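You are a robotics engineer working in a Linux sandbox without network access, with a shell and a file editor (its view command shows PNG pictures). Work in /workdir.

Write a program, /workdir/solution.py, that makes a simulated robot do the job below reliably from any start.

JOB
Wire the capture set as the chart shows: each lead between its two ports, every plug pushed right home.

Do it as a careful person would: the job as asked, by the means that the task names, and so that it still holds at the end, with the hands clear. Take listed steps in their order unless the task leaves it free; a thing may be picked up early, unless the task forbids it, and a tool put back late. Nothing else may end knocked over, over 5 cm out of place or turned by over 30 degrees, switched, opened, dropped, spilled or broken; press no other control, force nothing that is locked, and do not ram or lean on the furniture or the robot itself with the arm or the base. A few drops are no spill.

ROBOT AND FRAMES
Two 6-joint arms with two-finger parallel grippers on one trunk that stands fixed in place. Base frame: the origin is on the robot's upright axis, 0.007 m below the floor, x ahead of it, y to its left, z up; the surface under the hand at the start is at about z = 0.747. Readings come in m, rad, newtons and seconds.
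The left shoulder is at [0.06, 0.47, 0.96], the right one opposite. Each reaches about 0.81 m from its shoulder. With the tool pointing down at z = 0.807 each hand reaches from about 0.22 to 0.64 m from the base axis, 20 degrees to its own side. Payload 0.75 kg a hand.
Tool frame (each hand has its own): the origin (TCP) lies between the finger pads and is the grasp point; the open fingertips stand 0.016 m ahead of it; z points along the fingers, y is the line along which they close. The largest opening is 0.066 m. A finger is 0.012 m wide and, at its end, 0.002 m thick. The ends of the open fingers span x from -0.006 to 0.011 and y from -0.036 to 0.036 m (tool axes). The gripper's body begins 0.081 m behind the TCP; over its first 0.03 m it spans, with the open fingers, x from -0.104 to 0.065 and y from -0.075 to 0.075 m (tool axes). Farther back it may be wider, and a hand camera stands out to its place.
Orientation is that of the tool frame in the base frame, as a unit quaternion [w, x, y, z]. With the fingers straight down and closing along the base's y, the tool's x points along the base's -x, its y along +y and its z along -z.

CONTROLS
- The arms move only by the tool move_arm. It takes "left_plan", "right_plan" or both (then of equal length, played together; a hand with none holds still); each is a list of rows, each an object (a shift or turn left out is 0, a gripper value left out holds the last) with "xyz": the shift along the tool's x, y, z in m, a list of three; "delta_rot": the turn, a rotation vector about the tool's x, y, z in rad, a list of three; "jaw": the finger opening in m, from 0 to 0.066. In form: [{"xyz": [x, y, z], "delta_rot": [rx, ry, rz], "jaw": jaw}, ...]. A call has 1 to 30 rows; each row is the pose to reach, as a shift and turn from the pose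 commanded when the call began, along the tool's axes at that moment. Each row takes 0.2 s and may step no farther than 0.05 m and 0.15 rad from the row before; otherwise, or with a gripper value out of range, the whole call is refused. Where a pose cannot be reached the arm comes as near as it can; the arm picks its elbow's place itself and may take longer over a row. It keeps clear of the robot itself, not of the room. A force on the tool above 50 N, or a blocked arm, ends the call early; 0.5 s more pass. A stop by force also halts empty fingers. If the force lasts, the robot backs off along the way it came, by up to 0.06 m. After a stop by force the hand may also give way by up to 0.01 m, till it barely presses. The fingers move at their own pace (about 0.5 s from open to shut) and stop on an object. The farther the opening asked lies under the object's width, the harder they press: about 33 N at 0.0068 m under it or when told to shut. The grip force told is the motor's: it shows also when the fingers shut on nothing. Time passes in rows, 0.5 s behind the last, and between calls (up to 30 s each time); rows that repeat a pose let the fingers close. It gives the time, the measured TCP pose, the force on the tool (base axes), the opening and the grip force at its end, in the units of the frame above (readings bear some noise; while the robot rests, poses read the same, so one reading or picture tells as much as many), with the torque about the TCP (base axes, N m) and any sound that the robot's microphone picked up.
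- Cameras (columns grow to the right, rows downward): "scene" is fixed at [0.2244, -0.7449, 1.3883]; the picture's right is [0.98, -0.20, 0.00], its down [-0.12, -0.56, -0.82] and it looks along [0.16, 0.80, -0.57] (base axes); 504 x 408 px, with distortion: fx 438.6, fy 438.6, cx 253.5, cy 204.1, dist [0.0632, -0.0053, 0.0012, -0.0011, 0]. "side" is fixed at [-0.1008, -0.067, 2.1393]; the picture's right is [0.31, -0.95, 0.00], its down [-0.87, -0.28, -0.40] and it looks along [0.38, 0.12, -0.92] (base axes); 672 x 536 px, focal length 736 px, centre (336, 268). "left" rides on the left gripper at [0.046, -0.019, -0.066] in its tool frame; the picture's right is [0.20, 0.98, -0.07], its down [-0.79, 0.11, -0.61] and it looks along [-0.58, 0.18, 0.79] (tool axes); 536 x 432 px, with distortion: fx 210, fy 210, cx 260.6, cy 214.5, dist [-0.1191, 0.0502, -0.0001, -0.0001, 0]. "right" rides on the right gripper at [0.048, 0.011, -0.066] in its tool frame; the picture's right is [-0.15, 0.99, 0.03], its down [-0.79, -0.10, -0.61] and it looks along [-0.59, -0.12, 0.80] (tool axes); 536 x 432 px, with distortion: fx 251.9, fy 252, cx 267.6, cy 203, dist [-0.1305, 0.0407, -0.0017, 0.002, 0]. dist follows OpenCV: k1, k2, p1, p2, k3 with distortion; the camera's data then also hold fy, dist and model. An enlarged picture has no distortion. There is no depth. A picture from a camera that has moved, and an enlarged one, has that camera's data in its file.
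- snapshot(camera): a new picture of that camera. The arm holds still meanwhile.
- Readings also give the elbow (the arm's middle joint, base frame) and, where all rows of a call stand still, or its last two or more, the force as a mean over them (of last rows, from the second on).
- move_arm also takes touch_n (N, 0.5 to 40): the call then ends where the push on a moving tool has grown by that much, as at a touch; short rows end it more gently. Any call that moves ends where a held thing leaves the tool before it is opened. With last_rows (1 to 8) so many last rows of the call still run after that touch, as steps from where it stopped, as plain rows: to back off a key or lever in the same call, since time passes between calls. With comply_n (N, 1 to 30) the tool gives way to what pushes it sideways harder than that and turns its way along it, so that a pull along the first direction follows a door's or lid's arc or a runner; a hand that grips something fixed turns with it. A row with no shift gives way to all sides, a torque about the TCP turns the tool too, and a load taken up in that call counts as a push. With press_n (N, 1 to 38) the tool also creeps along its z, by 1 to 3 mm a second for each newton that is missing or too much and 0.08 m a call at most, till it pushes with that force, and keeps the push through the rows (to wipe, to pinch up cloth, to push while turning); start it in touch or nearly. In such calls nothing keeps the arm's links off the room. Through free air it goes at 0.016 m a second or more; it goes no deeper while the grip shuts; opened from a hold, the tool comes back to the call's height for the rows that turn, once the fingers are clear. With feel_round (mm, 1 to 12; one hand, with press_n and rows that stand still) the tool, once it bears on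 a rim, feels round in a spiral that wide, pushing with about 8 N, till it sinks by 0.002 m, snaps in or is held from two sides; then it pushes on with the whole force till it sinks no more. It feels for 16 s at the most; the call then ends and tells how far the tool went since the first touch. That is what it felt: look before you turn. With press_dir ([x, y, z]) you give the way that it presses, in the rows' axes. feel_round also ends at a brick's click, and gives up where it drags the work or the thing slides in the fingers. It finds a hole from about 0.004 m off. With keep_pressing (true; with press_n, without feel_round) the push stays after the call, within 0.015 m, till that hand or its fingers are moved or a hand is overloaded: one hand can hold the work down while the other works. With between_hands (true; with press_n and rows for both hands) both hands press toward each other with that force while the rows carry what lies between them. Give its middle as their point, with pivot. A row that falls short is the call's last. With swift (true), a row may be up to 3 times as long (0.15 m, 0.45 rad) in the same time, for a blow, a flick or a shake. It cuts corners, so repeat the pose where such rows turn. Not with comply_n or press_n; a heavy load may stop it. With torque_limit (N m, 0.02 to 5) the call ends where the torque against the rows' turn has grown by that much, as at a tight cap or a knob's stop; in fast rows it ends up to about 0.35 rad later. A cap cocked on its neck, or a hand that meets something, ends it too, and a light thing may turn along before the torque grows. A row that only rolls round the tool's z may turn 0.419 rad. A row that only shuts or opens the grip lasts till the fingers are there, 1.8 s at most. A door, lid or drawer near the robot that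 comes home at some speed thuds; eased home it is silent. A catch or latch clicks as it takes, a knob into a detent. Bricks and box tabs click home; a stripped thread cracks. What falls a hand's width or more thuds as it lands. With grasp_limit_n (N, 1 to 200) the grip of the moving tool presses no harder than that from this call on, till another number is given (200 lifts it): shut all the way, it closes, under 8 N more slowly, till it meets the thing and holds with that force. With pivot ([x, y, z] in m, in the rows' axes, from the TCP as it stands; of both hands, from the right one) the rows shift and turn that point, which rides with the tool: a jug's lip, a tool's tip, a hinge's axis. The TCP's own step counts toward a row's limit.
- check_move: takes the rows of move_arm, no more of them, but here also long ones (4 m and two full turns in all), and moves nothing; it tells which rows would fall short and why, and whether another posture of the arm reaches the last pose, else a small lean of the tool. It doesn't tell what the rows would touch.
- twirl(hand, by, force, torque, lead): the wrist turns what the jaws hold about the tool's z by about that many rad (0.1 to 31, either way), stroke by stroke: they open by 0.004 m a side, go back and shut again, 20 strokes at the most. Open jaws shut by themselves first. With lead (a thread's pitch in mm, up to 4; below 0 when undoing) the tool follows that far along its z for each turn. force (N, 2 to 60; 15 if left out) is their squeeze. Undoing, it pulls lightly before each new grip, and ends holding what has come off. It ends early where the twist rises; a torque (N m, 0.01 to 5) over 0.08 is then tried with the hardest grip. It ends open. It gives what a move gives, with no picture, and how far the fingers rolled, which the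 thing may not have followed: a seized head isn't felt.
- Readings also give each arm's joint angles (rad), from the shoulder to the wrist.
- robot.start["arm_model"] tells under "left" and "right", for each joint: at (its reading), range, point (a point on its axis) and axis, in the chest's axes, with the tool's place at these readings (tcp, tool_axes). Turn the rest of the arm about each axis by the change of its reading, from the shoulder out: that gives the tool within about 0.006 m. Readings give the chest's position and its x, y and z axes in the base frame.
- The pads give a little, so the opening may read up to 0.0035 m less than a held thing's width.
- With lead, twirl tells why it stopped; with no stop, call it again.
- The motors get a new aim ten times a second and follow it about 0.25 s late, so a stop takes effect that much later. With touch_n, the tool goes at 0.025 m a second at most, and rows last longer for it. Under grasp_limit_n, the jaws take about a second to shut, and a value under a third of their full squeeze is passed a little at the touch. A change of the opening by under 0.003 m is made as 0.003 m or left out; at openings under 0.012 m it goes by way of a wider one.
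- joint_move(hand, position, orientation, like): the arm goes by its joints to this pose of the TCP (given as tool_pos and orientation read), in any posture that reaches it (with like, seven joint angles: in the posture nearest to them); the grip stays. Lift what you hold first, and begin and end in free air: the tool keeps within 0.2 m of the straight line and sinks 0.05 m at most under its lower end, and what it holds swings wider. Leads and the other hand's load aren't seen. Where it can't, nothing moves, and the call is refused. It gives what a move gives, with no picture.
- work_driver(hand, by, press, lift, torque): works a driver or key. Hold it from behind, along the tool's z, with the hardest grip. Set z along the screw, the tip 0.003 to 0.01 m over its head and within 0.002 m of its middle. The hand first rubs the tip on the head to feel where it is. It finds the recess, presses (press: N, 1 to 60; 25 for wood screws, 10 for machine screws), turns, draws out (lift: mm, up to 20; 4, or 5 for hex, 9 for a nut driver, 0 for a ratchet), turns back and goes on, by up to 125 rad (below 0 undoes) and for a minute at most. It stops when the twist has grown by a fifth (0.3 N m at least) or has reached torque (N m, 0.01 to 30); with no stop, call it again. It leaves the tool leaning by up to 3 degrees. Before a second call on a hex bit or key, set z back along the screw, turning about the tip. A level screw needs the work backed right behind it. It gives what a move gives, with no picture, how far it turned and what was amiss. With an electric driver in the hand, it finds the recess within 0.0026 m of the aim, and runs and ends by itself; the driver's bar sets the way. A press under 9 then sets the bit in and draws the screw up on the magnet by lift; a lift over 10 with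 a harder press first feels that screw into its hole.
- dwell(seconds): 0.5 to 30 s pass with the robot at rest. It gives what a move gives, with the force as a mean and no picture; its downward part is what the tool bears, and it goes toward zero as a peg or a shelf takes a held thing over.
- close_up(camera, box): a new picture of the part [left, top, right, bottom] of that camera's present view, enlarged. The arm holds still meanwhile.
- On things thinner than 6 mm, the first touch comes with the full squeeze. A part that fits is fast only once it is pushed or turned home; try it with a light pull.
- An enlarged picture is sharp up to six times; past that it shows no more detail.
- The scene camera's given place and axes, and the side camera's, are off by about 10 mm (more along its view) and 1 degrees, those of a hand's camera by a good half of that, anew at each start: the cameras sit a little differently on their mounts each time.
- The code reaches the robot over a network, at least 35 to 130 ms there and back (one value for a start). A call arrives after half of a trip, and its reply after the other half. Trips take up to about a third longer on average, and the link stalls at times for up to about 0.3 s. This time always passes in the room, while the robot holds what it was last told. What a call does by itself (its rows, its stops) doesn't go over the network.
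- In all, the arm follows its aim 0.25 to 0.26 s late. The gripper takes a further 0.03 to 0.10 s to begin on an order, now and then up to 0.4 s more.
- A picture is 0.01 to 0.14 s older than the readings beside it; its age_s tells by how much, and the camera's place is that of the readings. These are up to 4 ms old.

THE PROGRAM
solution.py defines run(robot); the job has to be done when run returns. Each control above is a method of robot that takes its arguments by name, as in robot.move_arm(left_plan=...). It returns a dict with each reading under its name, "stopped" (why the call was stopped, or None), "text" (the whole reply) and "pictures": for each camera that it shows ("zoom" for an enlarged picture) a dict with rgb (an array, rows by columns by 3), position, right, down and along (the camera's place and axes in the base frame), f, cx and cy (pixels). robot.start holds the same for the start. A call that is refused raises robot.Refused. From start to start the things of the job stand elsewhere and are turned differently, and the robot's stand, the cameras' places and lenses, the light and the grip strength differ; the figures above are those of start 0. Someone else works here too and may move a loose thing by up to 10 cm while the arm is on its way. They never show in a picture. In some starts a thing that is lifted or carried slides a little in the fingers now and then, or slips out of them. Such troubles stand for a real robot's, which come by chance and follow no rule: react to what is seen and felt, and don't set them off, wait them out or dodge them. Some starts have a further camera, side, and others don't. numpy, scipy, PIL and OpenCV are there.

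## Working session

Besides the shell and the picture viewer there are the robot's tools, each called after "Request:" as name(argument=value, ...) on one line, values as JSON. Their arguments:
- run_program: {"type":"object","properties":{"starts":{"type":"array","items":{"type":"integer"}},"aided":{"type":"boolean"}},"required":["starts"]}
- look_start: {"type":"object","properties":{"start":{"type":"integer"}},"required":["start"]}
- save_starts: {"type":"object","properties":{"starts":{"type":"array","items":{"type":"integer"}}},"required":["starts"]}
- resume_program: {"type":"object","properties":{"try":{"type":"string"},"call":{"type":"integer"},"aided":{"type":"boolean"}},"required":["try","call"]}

Start 0 reads:
clock: 0.0
left_tool_pos: [0.3347, 0.251, 1.0471]
left_orientation: [-0.004, 0.0, 1.0, 0.003]
left_force: [0.3, -0.1, -0.1]
left_moment: [0.02, 0.01, -0.01]
left_width: 0.066
left_gripper_force: 0.0
left_joint angles: [0.674, -0.019, 0.0, 1.637, 0.0, 1.536, 0.672]
left_elbow: [0.1021, 0.4359, 1.261]
right_tool_pos: [0.2846, -0.0555, 1.0593]
right_orientation: [-0.003, 0.0, 1.0, -0.006]
right_force: [0.6, 1.7, -0.3]
right_moment: [0.0, -0.02, 0.0]
right_width: 0.066
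right_gripper_force: 0.1
right_joint angles: [1.075, 0.428, 0.0, 0.974, 0.0, 1.754, 1.075]
right_elbow: [0.145, -0.313, 1.2082]
chest position: [0.0, -0.0, 0.9599]
chest axes: [[1.0, 0.0, 0.0], [0.0, 1.0, 0.0], [0.0, 0.0, 1.0]]
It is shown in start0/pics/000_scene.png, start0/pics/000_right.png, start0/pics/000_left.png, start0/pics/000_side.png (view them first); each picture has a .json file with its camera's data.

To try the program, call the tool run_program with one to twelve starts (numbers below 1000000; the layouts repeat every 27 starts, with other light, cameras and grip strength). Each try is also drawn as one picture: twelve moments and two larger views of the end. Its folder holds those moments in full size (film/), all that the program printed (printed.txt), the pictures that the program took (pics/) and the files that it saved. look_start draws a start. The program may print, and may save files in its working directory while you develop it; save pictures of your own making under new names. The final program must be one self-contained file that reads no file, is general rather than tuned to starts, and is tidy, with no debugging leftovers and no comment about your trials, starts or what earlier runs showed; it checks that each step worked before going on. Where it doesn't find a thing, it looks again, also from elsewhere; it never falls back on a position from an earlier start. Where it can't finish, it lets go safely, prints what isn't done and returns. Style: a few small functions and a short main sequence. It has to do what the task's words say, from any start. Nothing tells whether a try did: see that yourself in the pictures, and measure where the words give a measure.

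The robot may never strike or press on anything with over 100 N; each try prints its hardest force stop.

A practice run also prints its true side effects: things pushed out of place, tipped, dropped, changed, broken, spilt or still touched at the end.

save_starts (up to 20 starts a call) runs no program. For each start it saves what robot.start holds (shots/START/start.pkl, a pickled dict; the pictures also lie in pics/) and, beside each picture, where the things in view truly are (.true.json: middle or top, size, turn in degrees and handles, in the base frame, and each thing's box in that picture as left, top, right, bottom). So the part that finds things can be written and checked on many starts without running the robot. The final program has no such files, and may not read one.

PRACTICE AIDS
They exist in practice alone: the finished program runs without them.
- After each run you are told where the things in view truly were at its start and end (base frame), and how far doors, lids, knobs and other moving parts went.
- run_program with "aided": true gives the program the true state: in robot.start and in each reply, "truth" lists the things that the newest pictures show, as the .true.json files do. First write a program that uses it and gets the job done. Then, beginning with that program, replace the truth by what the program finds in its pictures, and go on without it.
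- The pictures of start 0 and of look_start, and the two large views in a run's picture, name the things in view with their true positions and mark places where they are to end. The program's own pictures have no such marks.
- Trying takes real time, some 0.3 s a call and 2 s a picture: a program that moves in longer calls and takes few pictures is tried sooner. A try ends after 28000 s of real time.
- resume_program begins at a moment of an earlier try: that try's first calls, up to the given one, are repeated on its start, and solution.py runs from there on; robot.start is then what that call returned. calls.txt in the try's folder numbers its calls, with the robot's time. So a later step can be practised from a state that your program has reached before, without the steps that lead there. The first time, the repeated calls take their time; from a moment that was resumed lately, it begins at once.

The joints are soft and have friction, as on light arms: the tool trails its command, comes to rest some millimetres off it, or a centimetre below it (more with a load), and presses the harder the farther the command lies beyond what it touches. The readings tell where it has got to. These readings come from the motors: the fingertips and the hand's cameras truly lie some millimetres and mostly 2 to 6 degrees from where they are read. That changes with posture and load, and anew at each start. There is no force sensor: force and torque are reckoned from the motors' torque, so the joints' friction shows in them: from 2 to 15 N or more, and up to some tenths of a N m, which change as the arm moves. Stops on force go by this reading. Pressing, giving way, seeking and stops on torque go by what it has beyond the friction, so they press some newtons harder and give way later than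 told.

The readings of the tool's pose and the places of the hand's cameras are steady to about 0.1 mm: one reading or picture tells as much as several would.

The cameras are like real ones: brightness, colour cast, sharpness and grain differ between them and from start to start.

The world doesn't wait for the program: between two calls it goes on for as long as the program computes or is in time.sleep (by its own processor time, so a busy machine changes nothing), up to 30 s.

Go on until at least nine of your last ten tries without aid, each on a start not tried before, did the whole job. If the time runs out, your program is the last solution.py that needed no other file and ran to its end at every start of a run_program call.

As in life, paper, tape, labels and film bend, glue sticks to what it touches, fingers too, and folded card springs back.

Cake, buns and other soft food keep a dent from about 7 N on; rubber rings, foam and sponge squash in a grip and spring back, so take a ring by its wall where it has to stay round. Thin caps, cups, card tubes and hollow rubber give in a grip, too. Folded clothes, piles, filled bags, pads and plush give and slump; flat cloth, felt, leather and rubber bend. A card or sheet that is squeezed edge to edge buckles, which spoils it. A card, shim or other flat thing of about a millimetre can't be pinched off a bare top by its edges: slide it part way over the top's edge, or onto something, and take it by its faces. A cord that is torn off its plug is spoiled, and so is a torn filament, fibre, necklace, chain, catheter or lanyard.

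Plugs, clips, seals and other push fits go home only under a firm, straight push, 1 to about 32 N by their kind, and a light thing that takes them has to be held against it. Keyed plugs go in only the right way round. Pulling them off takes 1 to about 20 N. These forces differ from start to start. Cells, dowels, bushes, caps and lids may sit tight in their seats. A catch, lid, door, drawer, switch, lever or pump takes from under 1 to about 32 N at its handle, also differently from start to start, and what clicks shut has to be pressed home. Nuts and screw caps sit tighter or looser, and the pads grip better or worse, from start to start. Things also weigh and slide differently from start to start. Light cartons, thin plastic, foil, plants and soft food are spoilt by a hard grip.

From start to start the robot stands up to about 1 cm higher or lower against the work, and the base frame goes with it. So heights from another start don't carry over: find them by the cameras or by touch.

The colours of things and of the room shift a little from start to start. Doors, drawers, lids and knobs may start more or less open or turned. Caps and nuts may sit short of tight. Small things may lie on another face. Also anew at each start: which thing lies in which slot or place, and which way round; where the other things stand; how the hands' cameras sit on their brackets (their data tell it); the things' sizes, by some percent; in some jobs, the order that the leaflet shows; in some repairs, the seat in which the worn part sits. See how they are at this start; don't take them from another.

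```bash
cd /workdir; ls -laR . | head -60; cat start0/pics/*.json | head -150; nproc; free -g
```

```text
.:
total 16
drwxr-xr-x  4 agent agent 4096 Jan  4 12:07 .
drwxr-xr-x 22 root  root  4096 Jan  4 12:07 ..
drwxr-xr-x  2 agent agent 4096 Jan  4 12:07 pics
drwxr-xr-x  3 agent agent 4096 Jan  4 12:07 start0

./pics:
total 8
drwxr-xr-x 2 agent agent 4096 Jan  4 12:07 .
drwxr-xr-x 4 agent agent 4096 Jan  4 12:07 ..

./start0:
total 12
drwxr-xr-x 3 agent agent 4096 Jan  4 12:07 .
drwxr-xr-x 4 agent agent 4096 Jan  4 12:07 ..
drwxr-xr-x 2 agent agent 4096 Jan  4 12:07 pics

./start0/pics:
total 1524
drwxr-xr-x 2 agent agent   4096 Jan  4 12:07 .
drwxr-xr-x 3 agent agent   4096 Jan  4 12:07 ..
-rw-r--r-- 1 agent agent    277 Jan  1  1970 000_left.json
-rw-r--r-- 1 agent agent 347305 Jan  1  1970 000_left.png
-rw-r--r-- 1 agent agent    278 Jan  1  1970 000_right.json
-rw-r--r-- 1 agent agent 359258 Jan  1  1970 000_right.png
-rw-r--r-- 1 agent agent    277 Jan  1  1970 000_scene.json
-rw-r--r-- 1 agent agent 283017 Jan  1  1970 000_scene.png
-rw-r--r-- 1 agent agent    198 Jan  1  1970 000_side.json
-rw-r--r-- 1 agent agent 536701 Jan  1  1970 000_side.png
{"position": [0.2891, 0.2315, 1.112], "right": [-0.1979, 0.9767, 0.0828], "down": [0.7927, 0.1098, 0.5997], "along": [0.5766, 0.1844, -0.7959], "f": 210.0, "cx": 260.6, "cy": 214.5, "fy": 210.0, "dist": [-0.1191, 0.0502, -0.0001, -0.0001, 0], "model": "radial", "age_s": 0.043}{"position": [0.2381, -0.0433, 1.1247], "right": [0.1533, 0.9873, -0.0421], "down": [0.7931, -0.0974, 0.6012], "along": [0.5894, -0.1255, -0.798], "f": 251.9, "cx": 267.6, "cy": 203.0, "fy": 252.0, "dist": [-0.1305, 0.0407, -0.0017, 0.002, 0], "model": "radial", "age_s": 0.018}{"position": [0.2244, -0.7449, 1.3883], "right": [0.9795, -0.2014, 0.0],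 "down": [-0.1157, -0.5624, -0.8187], "along": [0.1649, 0.802, -0.5742], "f": 438.6, "cx": 253.5, "cy": 204.1, "fy": 438.6, "dist": [0.0632, -0.0053, 0.0012, -0.0011, 0], "model": "radial", "age_s": 0.031}{"position": [-0.1008, -0.067, 2.1393], "right": [0.3092, -0.951, 0.0], "down": [-0.8732, -0.2839, -0.3963], "along": [0.3768, 0.1225, -0.9181], "f": 736.3, "cx": 336.0, "cy": 268.0, "age_s": 0.042}2
               total        used        free      shared  buff/cache   available
Mem:               3           0           3           0           0           3
Swap:              0           0           0
```

View /workdir/start0/pics/000_scene.png

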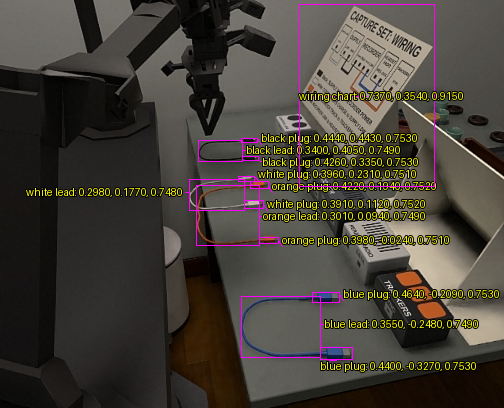

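View /workdir/start0/pics/000_right.png

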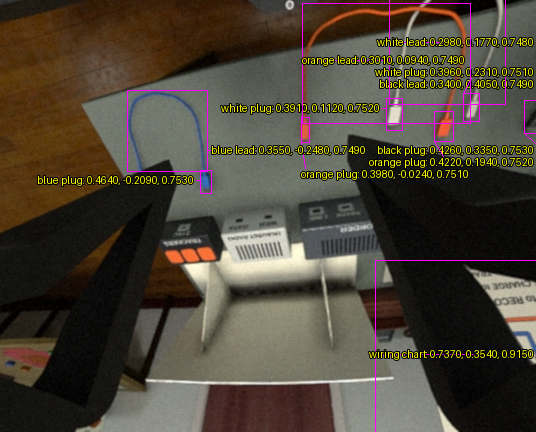

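View /workdir/start0/pics/000_left.png

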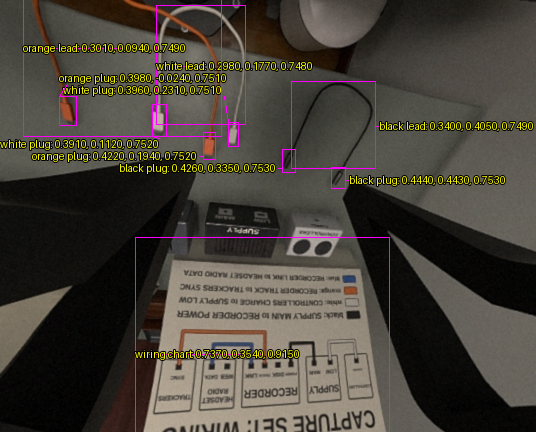

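View /workdir/start0/pics/000_side.png

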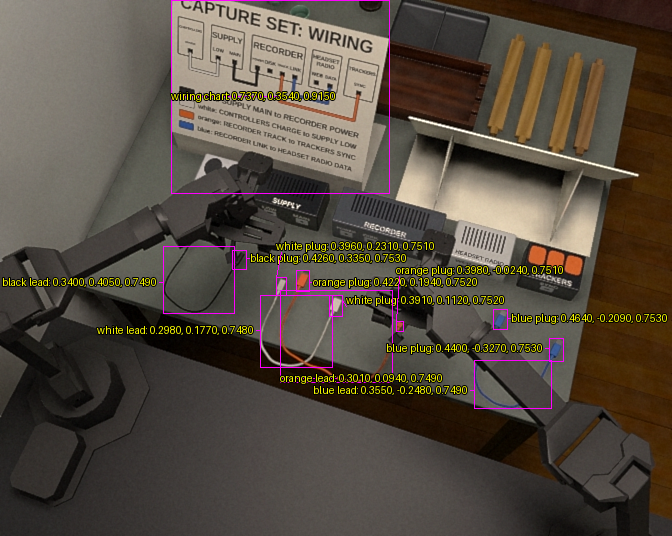

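Request:
save_starts(starts=[0,1,2,3,4,5,6,7,8,9,10,11,12,13])

```text
shots/0: start.pkl, pics/000_scene.true.json, pics/000_right.true.json, pics/000_left.true.json, pics/000_side.true.json
shots/1: start.pkl, pics/000_scene.true.json, pics/000_right.true.json, pics/000_left.true.json, pics/000_side.true.json
shots/2: start.pkl, pics/000_scene.true.json, pics/000_right.true.json, pics/000_left.true.json, pics/000_side.true.json
shots/3: start.pkl, pics/000_scene.true.json, pics/000_right.true.json, pics/000_left.true.json, pics/000_side.true.json
shots/4: start.pkl, pics/000_scene.true.json, pics/000_right.true.json, pics/000_left.true.json, pics/000_side.true.json
shots/5: start.pkl, pics/000_scene.true.json, pics/000_right.true.json, pics/000_left.true.json, pics/000_side.true.json
shots/6: start.pkl, pics/000_scene.true.json, pics/000_right.true.json, pics/000_left.true.json, pics/000_side.true.json
shots/7: start.pkl, pics/000_scene.true.json, pics/000_right.true.json, pics/000_left.true.json, pics/000_side.true.json
shots/8: start.pkl, pics/000_scene.true.json, pics/000_right.true.json, pics/000_left.true.json, pics/000_side.true.json
shots/9: start.pkl, pics/000_scene.true.json, pics/000_right.true.json, pics/000_left.true.json, pics/000_side.true.json
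shots/10: start.pkl, pics/000_scene.true.json, pics/000_right.true.json, pics/000_left.true.json, pics/000_side.true.json
shots/11: start.pkl, pics/000_scene.true.json, pics/000_right.true.json, pics/000_left.true.json, pics/000_side.true.json
shots/12: start.pkl, pics/000_scene.true.json, pics/000_right.true.json, pics/000_left.true.json, pics/000_side.true.json
shots/13: start.pkl, pics/000_scene.true.json, pics/000_right.true.json, pics/000_left.true.json, pics/000_side.true.json
```

```bash
cd /workdir; ls -R shots/0; cat shots/0/pics/000_side.true.json; echo; python3 -c "
import pickle
s=pickle.load(open('shots/0/start.pkl','rb'))
for k,v in s.items():
    if k!='pictures': print(k,':',v)
for k,v in s['pictures'].items(): print(k,{a:(b if a!='rgb' else b.shape) for a,b in v.items()})
"; python3 --version; pip list 2>/dev/null; which gcc g++ cc
```

```text
shots/0:
pics
start.pkl

shots/0/pics:
000_left.json
000_left.png
000_left.true.json
000_right.json
000_right.png
000_right.true.json
000_scene.json
000_scene.png
000_scene.true.json
000_side.json
000_side.png
000_side.true.json
{"time_s": 0.0, "things": [{"name": "black lead", "centre": [0.34, 0.405, 0.749], "corners": [[0.295, 0.368, 0.749], [0.405, 0.338, 0.752], [0.422, 0.447, 0.752], [0.314, 0.456, 0.749]], "top_z": 0.752, "box": [163, 246, 234, 313]}, {"name": "black plug", "centre": [0.444, 0.443, 0.753], "size": [0.012, 0.012, 0.048], "yaw": -99.0, "tilt": 90, "foot_top_z": [0.746, 0.759]}, {"name": "black plug", "centre": [0.426, 0.335, 0.753], "size": [0.012, 0.012, 0.048], "yaw": -99.0, "tilt": 90, "foot_top_z": [0.746, 0.759], "box": [232, 250, 246, 269]}, {"name": "white lead", "centre": [0.298, 0.177, 0.748], "corners": [[0.259, 0.134, 0.747], [0.37, 0.113, 0.752], [0.378, 0.232, 0.751], [0.266, 0.224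, 0.748]], "top_z": 0.752, "box": [260, 295, 332, 367]}, {"name": "white plug", "centre": [0.396, 0.231, 0.751], "size": [0.012, 0.009, 0.041], "yaw": -92.0, "tilt": 90, "foot_top_z": [0.747, 0.755], "box": [276, 277, 286, 295]}, {"name": "white plug", "centre": [0.391, 0.112, 0.752], "size": [0.017, 0.01, 0.047], "yaw": -94.0, "tilt": 90, "foot_top_z": [0.747, 0.757], "box": [329, 295, 342, 316]}, {"name": "orange lead", "centre": [0.301, 0.094, 0.749], "corners": [[0.267, 0.005, 0.748], [0.38, -0.022, 0.751], [0.4, 0.195, 0.752], [0.281, 0.184, 0.75]], "top_z": 0.752, "box": [280, 290, 392, 382]}, {"name": "orange plug", "centre": [0.422, 0.194, 0.752], "size": [0.017, 0.01, 0.047], "yaw": -93.0, "tilt": 90, "foot_top_z": [0.747, 0.757], "box": [296, 270, 309, 291]}, {"name": "orange plug", "centre": [0.398, -0.024, 0.751], "size": [0.012, 0.009, 0.041], "yaw": -96.0, "tilt": 90, "foot_top_z": [0.747, 0.755], "box": [396, 321, 403, 331]}, {"name": "blue lead", "centre": [0.355, -0.248, 0.749], "corners": [[0.306, -0.278, 0.749], [0.418, -0.322, 0.753], [0.442, -0.205, 0.753], [0.325, -0.199, 0.749]], "top_z": 0.753, "box": [474, 360, 551, 408]}, {"name": "blue plug", "centre": [0.464, -0.209, 0.753], "size": [0.015, 0.013, 0.049], "yaw": -101.0, "tilt": 90, "foot_top_z": [0.747, 0.76], "box": [493, 309, 507, 329]}, {"name": "blue plug", "centre": [0.44, -0.327, 0.753], "size": [0.015, 0.013, 0.049], "yaw": -101.0, "tilt": 90, "foot_top_z": [0.747, 0.76], "box": [549, 338, 563, 361]}, {"name": "wiring chart", "centre": [0.737, 0.354, 0.915], "size": [0.426, 0.196, 0.336], "yaw": -89.0, "tilt": 0, "foot_top_z": [0.747, 1.083], "box": [171, 0, 389, 193]}]}
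stopped : None
text : clock: 0.0
left_tool_pos: [0.3347, 0.251, 1.0471]
left_orientation: [-0.004, 0.0, 1.0, 0.003]
left_force: [0.3, -0.1, -0.1]
left_moment: [0.02, 0.01, -0.01]
left_width: 0.066
left_gripper_force: 0.0
left_joint angles: [0.674, -0.019, 0.0, 1.637, 0.0, 1.536, 0.672]
left_elbow: [0.1021, 0.4359, 1.261]
right_tool_pos: [0.2846, -0.0555, 1.0593]
right_orientation: [-0.003, 0.0, 1.0, -0.006]
right_force: [0.6, 1.7, -0.3]
right_moment: [0.0, -0.02, 0.0]
right_width: 0.066
right_gripper_force: 0.1
right_joint angles: [1.075, 0.428, 0.0, 0.974, 0.0, 1.754, 1.075]
right_elbow: [0.145, -0.313, 1.2082]
chest position: [0.0, -0.0, 0.9599]
chest axes: [[1.0, 0.0, 0.0], [0.0, 1.0, 0.0], [0.0, 0.0, 1.0]]
clock : 0.0
left_tool_pos : [0.3347, 0.251, 1.0471]
left_orientation : [-0.004, 0.0, 1.0, 0.003]
left_force : [0.3, -0.1, -0.1]
left_moment : [0.02, 0.01, -0.01]
left_width : 0.066
left_gripper_force : 0.0
left_joint angles : [0.674, -0.019, 0.0, 1.637, 0.0, 1.536, 0.672]
left_elbow : [0.1021, 0.4359, 1.261]
right_tool_pos : [0.2846, -0.0555, 1.0593]
right_orientation : [-0.003, 0.0, 1.0, -0.006]
right_force : [0.6, 1.7, -0.3]
right_moment : [0.0, -0.02, 0.0]
right_width : 0.066
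right_gripper_force : 0.1
right_joint angles : [1.075, 0.428, 0.0, 0.974, 0.0, 1.754, 1.075]
right_elbow : [0.145, -0.313, 1.2082]
chest position : [0.0, -0.0, 0.9599]
chest axes : [[1.0, 0.0, 0.0], [0.0, 1.0, 0.0], [0.0, 0.0, 1.0]]
arm_model : {'left': {'at': [0.67317, -0.01833, 0.0, 1.63625, -0.00017, 1.53537, 0.6716], 'range': [[-3.05433, 3.05433], [-1.81514, 1.22173], [0.0, 0.0], [0.03491, 3.10669], [-3.05433, 3.05433], [-1.8326, 2.19911], [-3.05433, 3.05433]], 'point': [[0.06, 0.47, -0.048], [0.06, 0.47, 0.0], [0.06, 0.47, 0.0], [0.1022, 0.4363, 0.301], [0.2584, 0.3118, 0.2916], [0.3365, 0.2495, 0.2869], [0.3356, 0.2503, 0.1822]], 'axis': [[0.0, 0.0, -1.0], [0.6235, 0.7819, 0.0], [0.0, 0.0, 0.0], [0.6235, 0.7819, 0.0], [-0.781, 0.6228, 0.0471], [0.6235, 0.7819, 0.0002], [0.0091, -0.0075, 0.9999]], 'slides': [False, False, False, False, False, False, False], 'tcp': [0.3348, 0.251, 0.0872], 'tool_axes': [[-1.0, 0.0007, 0.0083], [0.0008, 1.0, 0.0075], [-0.0083, 0.0075, -0.9999]]}, 'right': {'at': [1.07495, 0.42691, 0.0, 0.97477, -0.00087, 1.75406, 1.07442], 'range': [[-3.05433, 3.05433], [-1.81514, 1.22173], [0.0, 0.0], [0.03491, 3.10669], [-3.05433, 3.05433], [-1.8326, 2.19911], [-3.05433, 3.05433]], 'point': [[0.06, -0.47, -0.0481], [0.06, -0.47, 0.0], [0.06, -0.47, 0.0], [0.1449, -0.3131, 0.2484], [0.2387, -0.1397, 0.2821], [0.2856, -0.053, 0.2989], [0.285, -0.0543, 0.1942]], 'axis': [[0.0, 0.0, 1.0], [-0.8795, 0.4758, 0.0], [0.0, 0.0, 0.0], [-0.8795, 0.4758, 0.0], [0.469, 0.867, 0.1683], [-0.8795, 0.4759, -0.0008], [-0.006, -0.0128, -0.9999]], 'slides': [False, False, False, False, False, False, False], 'tcp': [0.2845, -0.0555, 0.0992], 'tool_axes': [[-1.0, 0.0005, 0.0052], [0.0004, 0.9999, -0.0128], [-0.0052, -0.0128, -0.9999]]}}
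scene {'position': array([ 0.2244, -0.7449,  1.3883]), 'right': array([ 0.9795, -0.2014,  0.    ]), 'down': array([-0.1157, -0.5624, -0.8187]), 'along': array([ 0.1649,  0.802 , -0.5742]), 'f': 438.6, 'cx': 253.5, 'cy': 204.1, 'fy': 438.6, 'dist': array([ 0.0632, -0.0053,  0.0012, -0.0011,  0.    ]), 'model': 'radial', 'age_s': 0.031, 'rgb': (408, 504, 3)}
right {'position': array([ 0.2381, -0.0433,  1.1247]), 'right': array([ 0.1533,  0.9873, -0.0421]), 'down': array([ 0.7931, -0.0974,  0.6012]), 'along': array([ 0.5894, -0.1255, -0.798 ]), 'f': 251.9, 'cx': 267.6, 'cy': 203.0, 'fy': 252.0, 'dist': array([-0.1305,  0.0407, -0.0017,  0.002 ,  0.    ]), 'model': 'radial', 'age_s': 0.018, 'rgb': (432, 536, 3)}
left {'position': array([0.2891, 0.2315, 1.112 ]), 'right': array([-0.1979,  0.9767,  0.0828]), 'down': array([0.7927, 0.1098, 0.5997]), 'along': array([ 0.5766,  0.1844, -0.7959]), 'f': 210.0, 'cx': 260.6, 'cy': 214.5, 'fy': 210.0, 'dist': array([-1.191e-01,  5.020e-02, -1.000e-04, -1.000e-04,  0.000e+00]), 'model': 'radial', 'age_s': 0.043, 'rgb': (432, 536, 3)}
side {'position': array([-0.1008, -0.067 ,  2.1393]), 'right': array([ 0.3092, -0.951 ,  0.    ]), 'down': array([-0.8732, -0.2839, -0.3963]), 'along': array([ 0.3768,  0.1225, -0.9181]), 'f': 736.3, 'cx': 336.0, 'cy': 268.0, 'age_s': 0.042, 'rgb': (536, 672, 3)}
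Python 3.13.15which: no gcc in (/usr/local/sbin:/usr/local/bin:/usr/sbin:/usr/bin:/sbin:/bin)
which: no g++ in (/usr/local/sbin:/usr/local/bin:/usr/sbin:/usr/bin:/sbin:/bin)
which: no cc in (/usr/local/sbin:/usr/local/bin:/usr/sbin:/usr/bin:/sbin:/bin)
```

Request:
save_starts(starts=[14,15,16,17,18,19,20,21,22,23,24,25,26])

```text
shots/14: start.pkl, pics/000_scene.true.json, pics/000_right.true.json, pics/000_left.true.json, pics/000_side.true.json
shots/15: start.pkl, pics/000_scene.true.json, pics/000_right.true.json, pics/000_left.true.json, pics/000_side.true.json
shots/16: start.pkl, pics/000_scene.true.json, pics/000_right.true.json, pics/000_left.true.json, pics/000_side.true.json
shots/17: start.pkl, pics/000_scene.true.json, pics/000_right.true.json, pics/000_left.true.json, pics/000_side.true.json
shots/18: start.pkl, pics/000_scene.true.json, pics/000_right.true.json, pics/000_left.true.json, pics/000_side.true.json
shots/19: start.pkl, pics/000_scene.true.json, pics/000_right.true.json, pics/000_left.true.json, pics/000_side.true.json
shots/20: start.pkl, pics/000_scene.true.json, pics/000_right.true.json, pics/000_left.true.json, pics/000_side.true.json
shots/21: start.pkl, pics/000_scene.true.json, pics/000_right.true.json, pics/000_left.true.json, pics/000_side.true.json
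shots/22: start.pkl, pics/000_scene.true.json, pics/000_right.true.json, pics/000_left.true.json, pics/000_side.true.json
shots/23: start.pkl, pics/000_scene.true.json, pics/000_right.true.json, pics/000_left.true.json, pics/000_side.true.json
shots/24: start.pkl, pics/000_scene.true.json, pics/000_right.true.json, pics/000_left.true.json, pics/000_side.true.json
shots/25: start.pkl, pics/000_scene.true.json, pics/000_right.true.json, pics/000_left.true.json, pics/000_side.true.json
shots/26: start.pkl, pics/000_scene.true.json, pics/000_right.true.json, pics/000_left.true.json, pics/000_side.true.json
```

```bash
cd /workdir; python3 -c "
import numpy, scipy, cv2, PIL; print(numpy.__version__, scipy.__version__, cv2.__version__, PIL.__version__)"
python3 -c "import matplotlib" ; python3 -c "import torch"; fc-list | head; mkdir -p dev view
cat > dev/mont.py <<'E'
import cv2, numpy as np, pickle
def mont(ims, cols, path=None, labels=None):
    h=max(i.shape[0] for i in ims); w=max(i.shape[1] for i in ims)
    rows=(len(ims)+cols-1)//cols
    M=np.zeros((rows*h,cols*w,3),np.uint8)
    for k,i in enumerate(ims):
        if i.ndim==2: i=np.dstack([i]*3)
        r,c=divmod(k,cols); M[r*h:r*h+i.shape[0],c*w:c*w+i.shape[1]]=i
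        if labels: cv2.putText(M,str(labels[k]),(c*w+4,r*h+16),0,0.55,(255,255,0),1,cv2.LINE_AA)
    if path: cv2.imwrite(path,M[...,::-1])
    return M
def load(s): return pickle.load(open(f'/workdir/shots/{s}/start.pkl','rb'))
E
cd dev; python3 -c "
from mont import *
for g in range(3):
    S=list(range(g*9,g*9+9))
    mont([load(s)['pictures']['side']['rgb'] for s in S],3,f'../view/side{g}.png',S)
S=list(range(0,12))
mont([load(s)['pictures']['scene']['rgb'] for s in S],4,f'../view/scene0.png',S)
"
```

```text
2.3.5 1.16.1 4.12.0 12.3.0Traceback (most recent call last):
  File "<string>", line 1, in <module>
    import matplotlib
ModuleNotFoundError: No module named 'matplotlib'
Traceback (most recent call last):
  File "<string>", line 1, in <module>
    import torch
ModuleNotFoundError: No module named 'torch'
bash: fc-list: command not found
```

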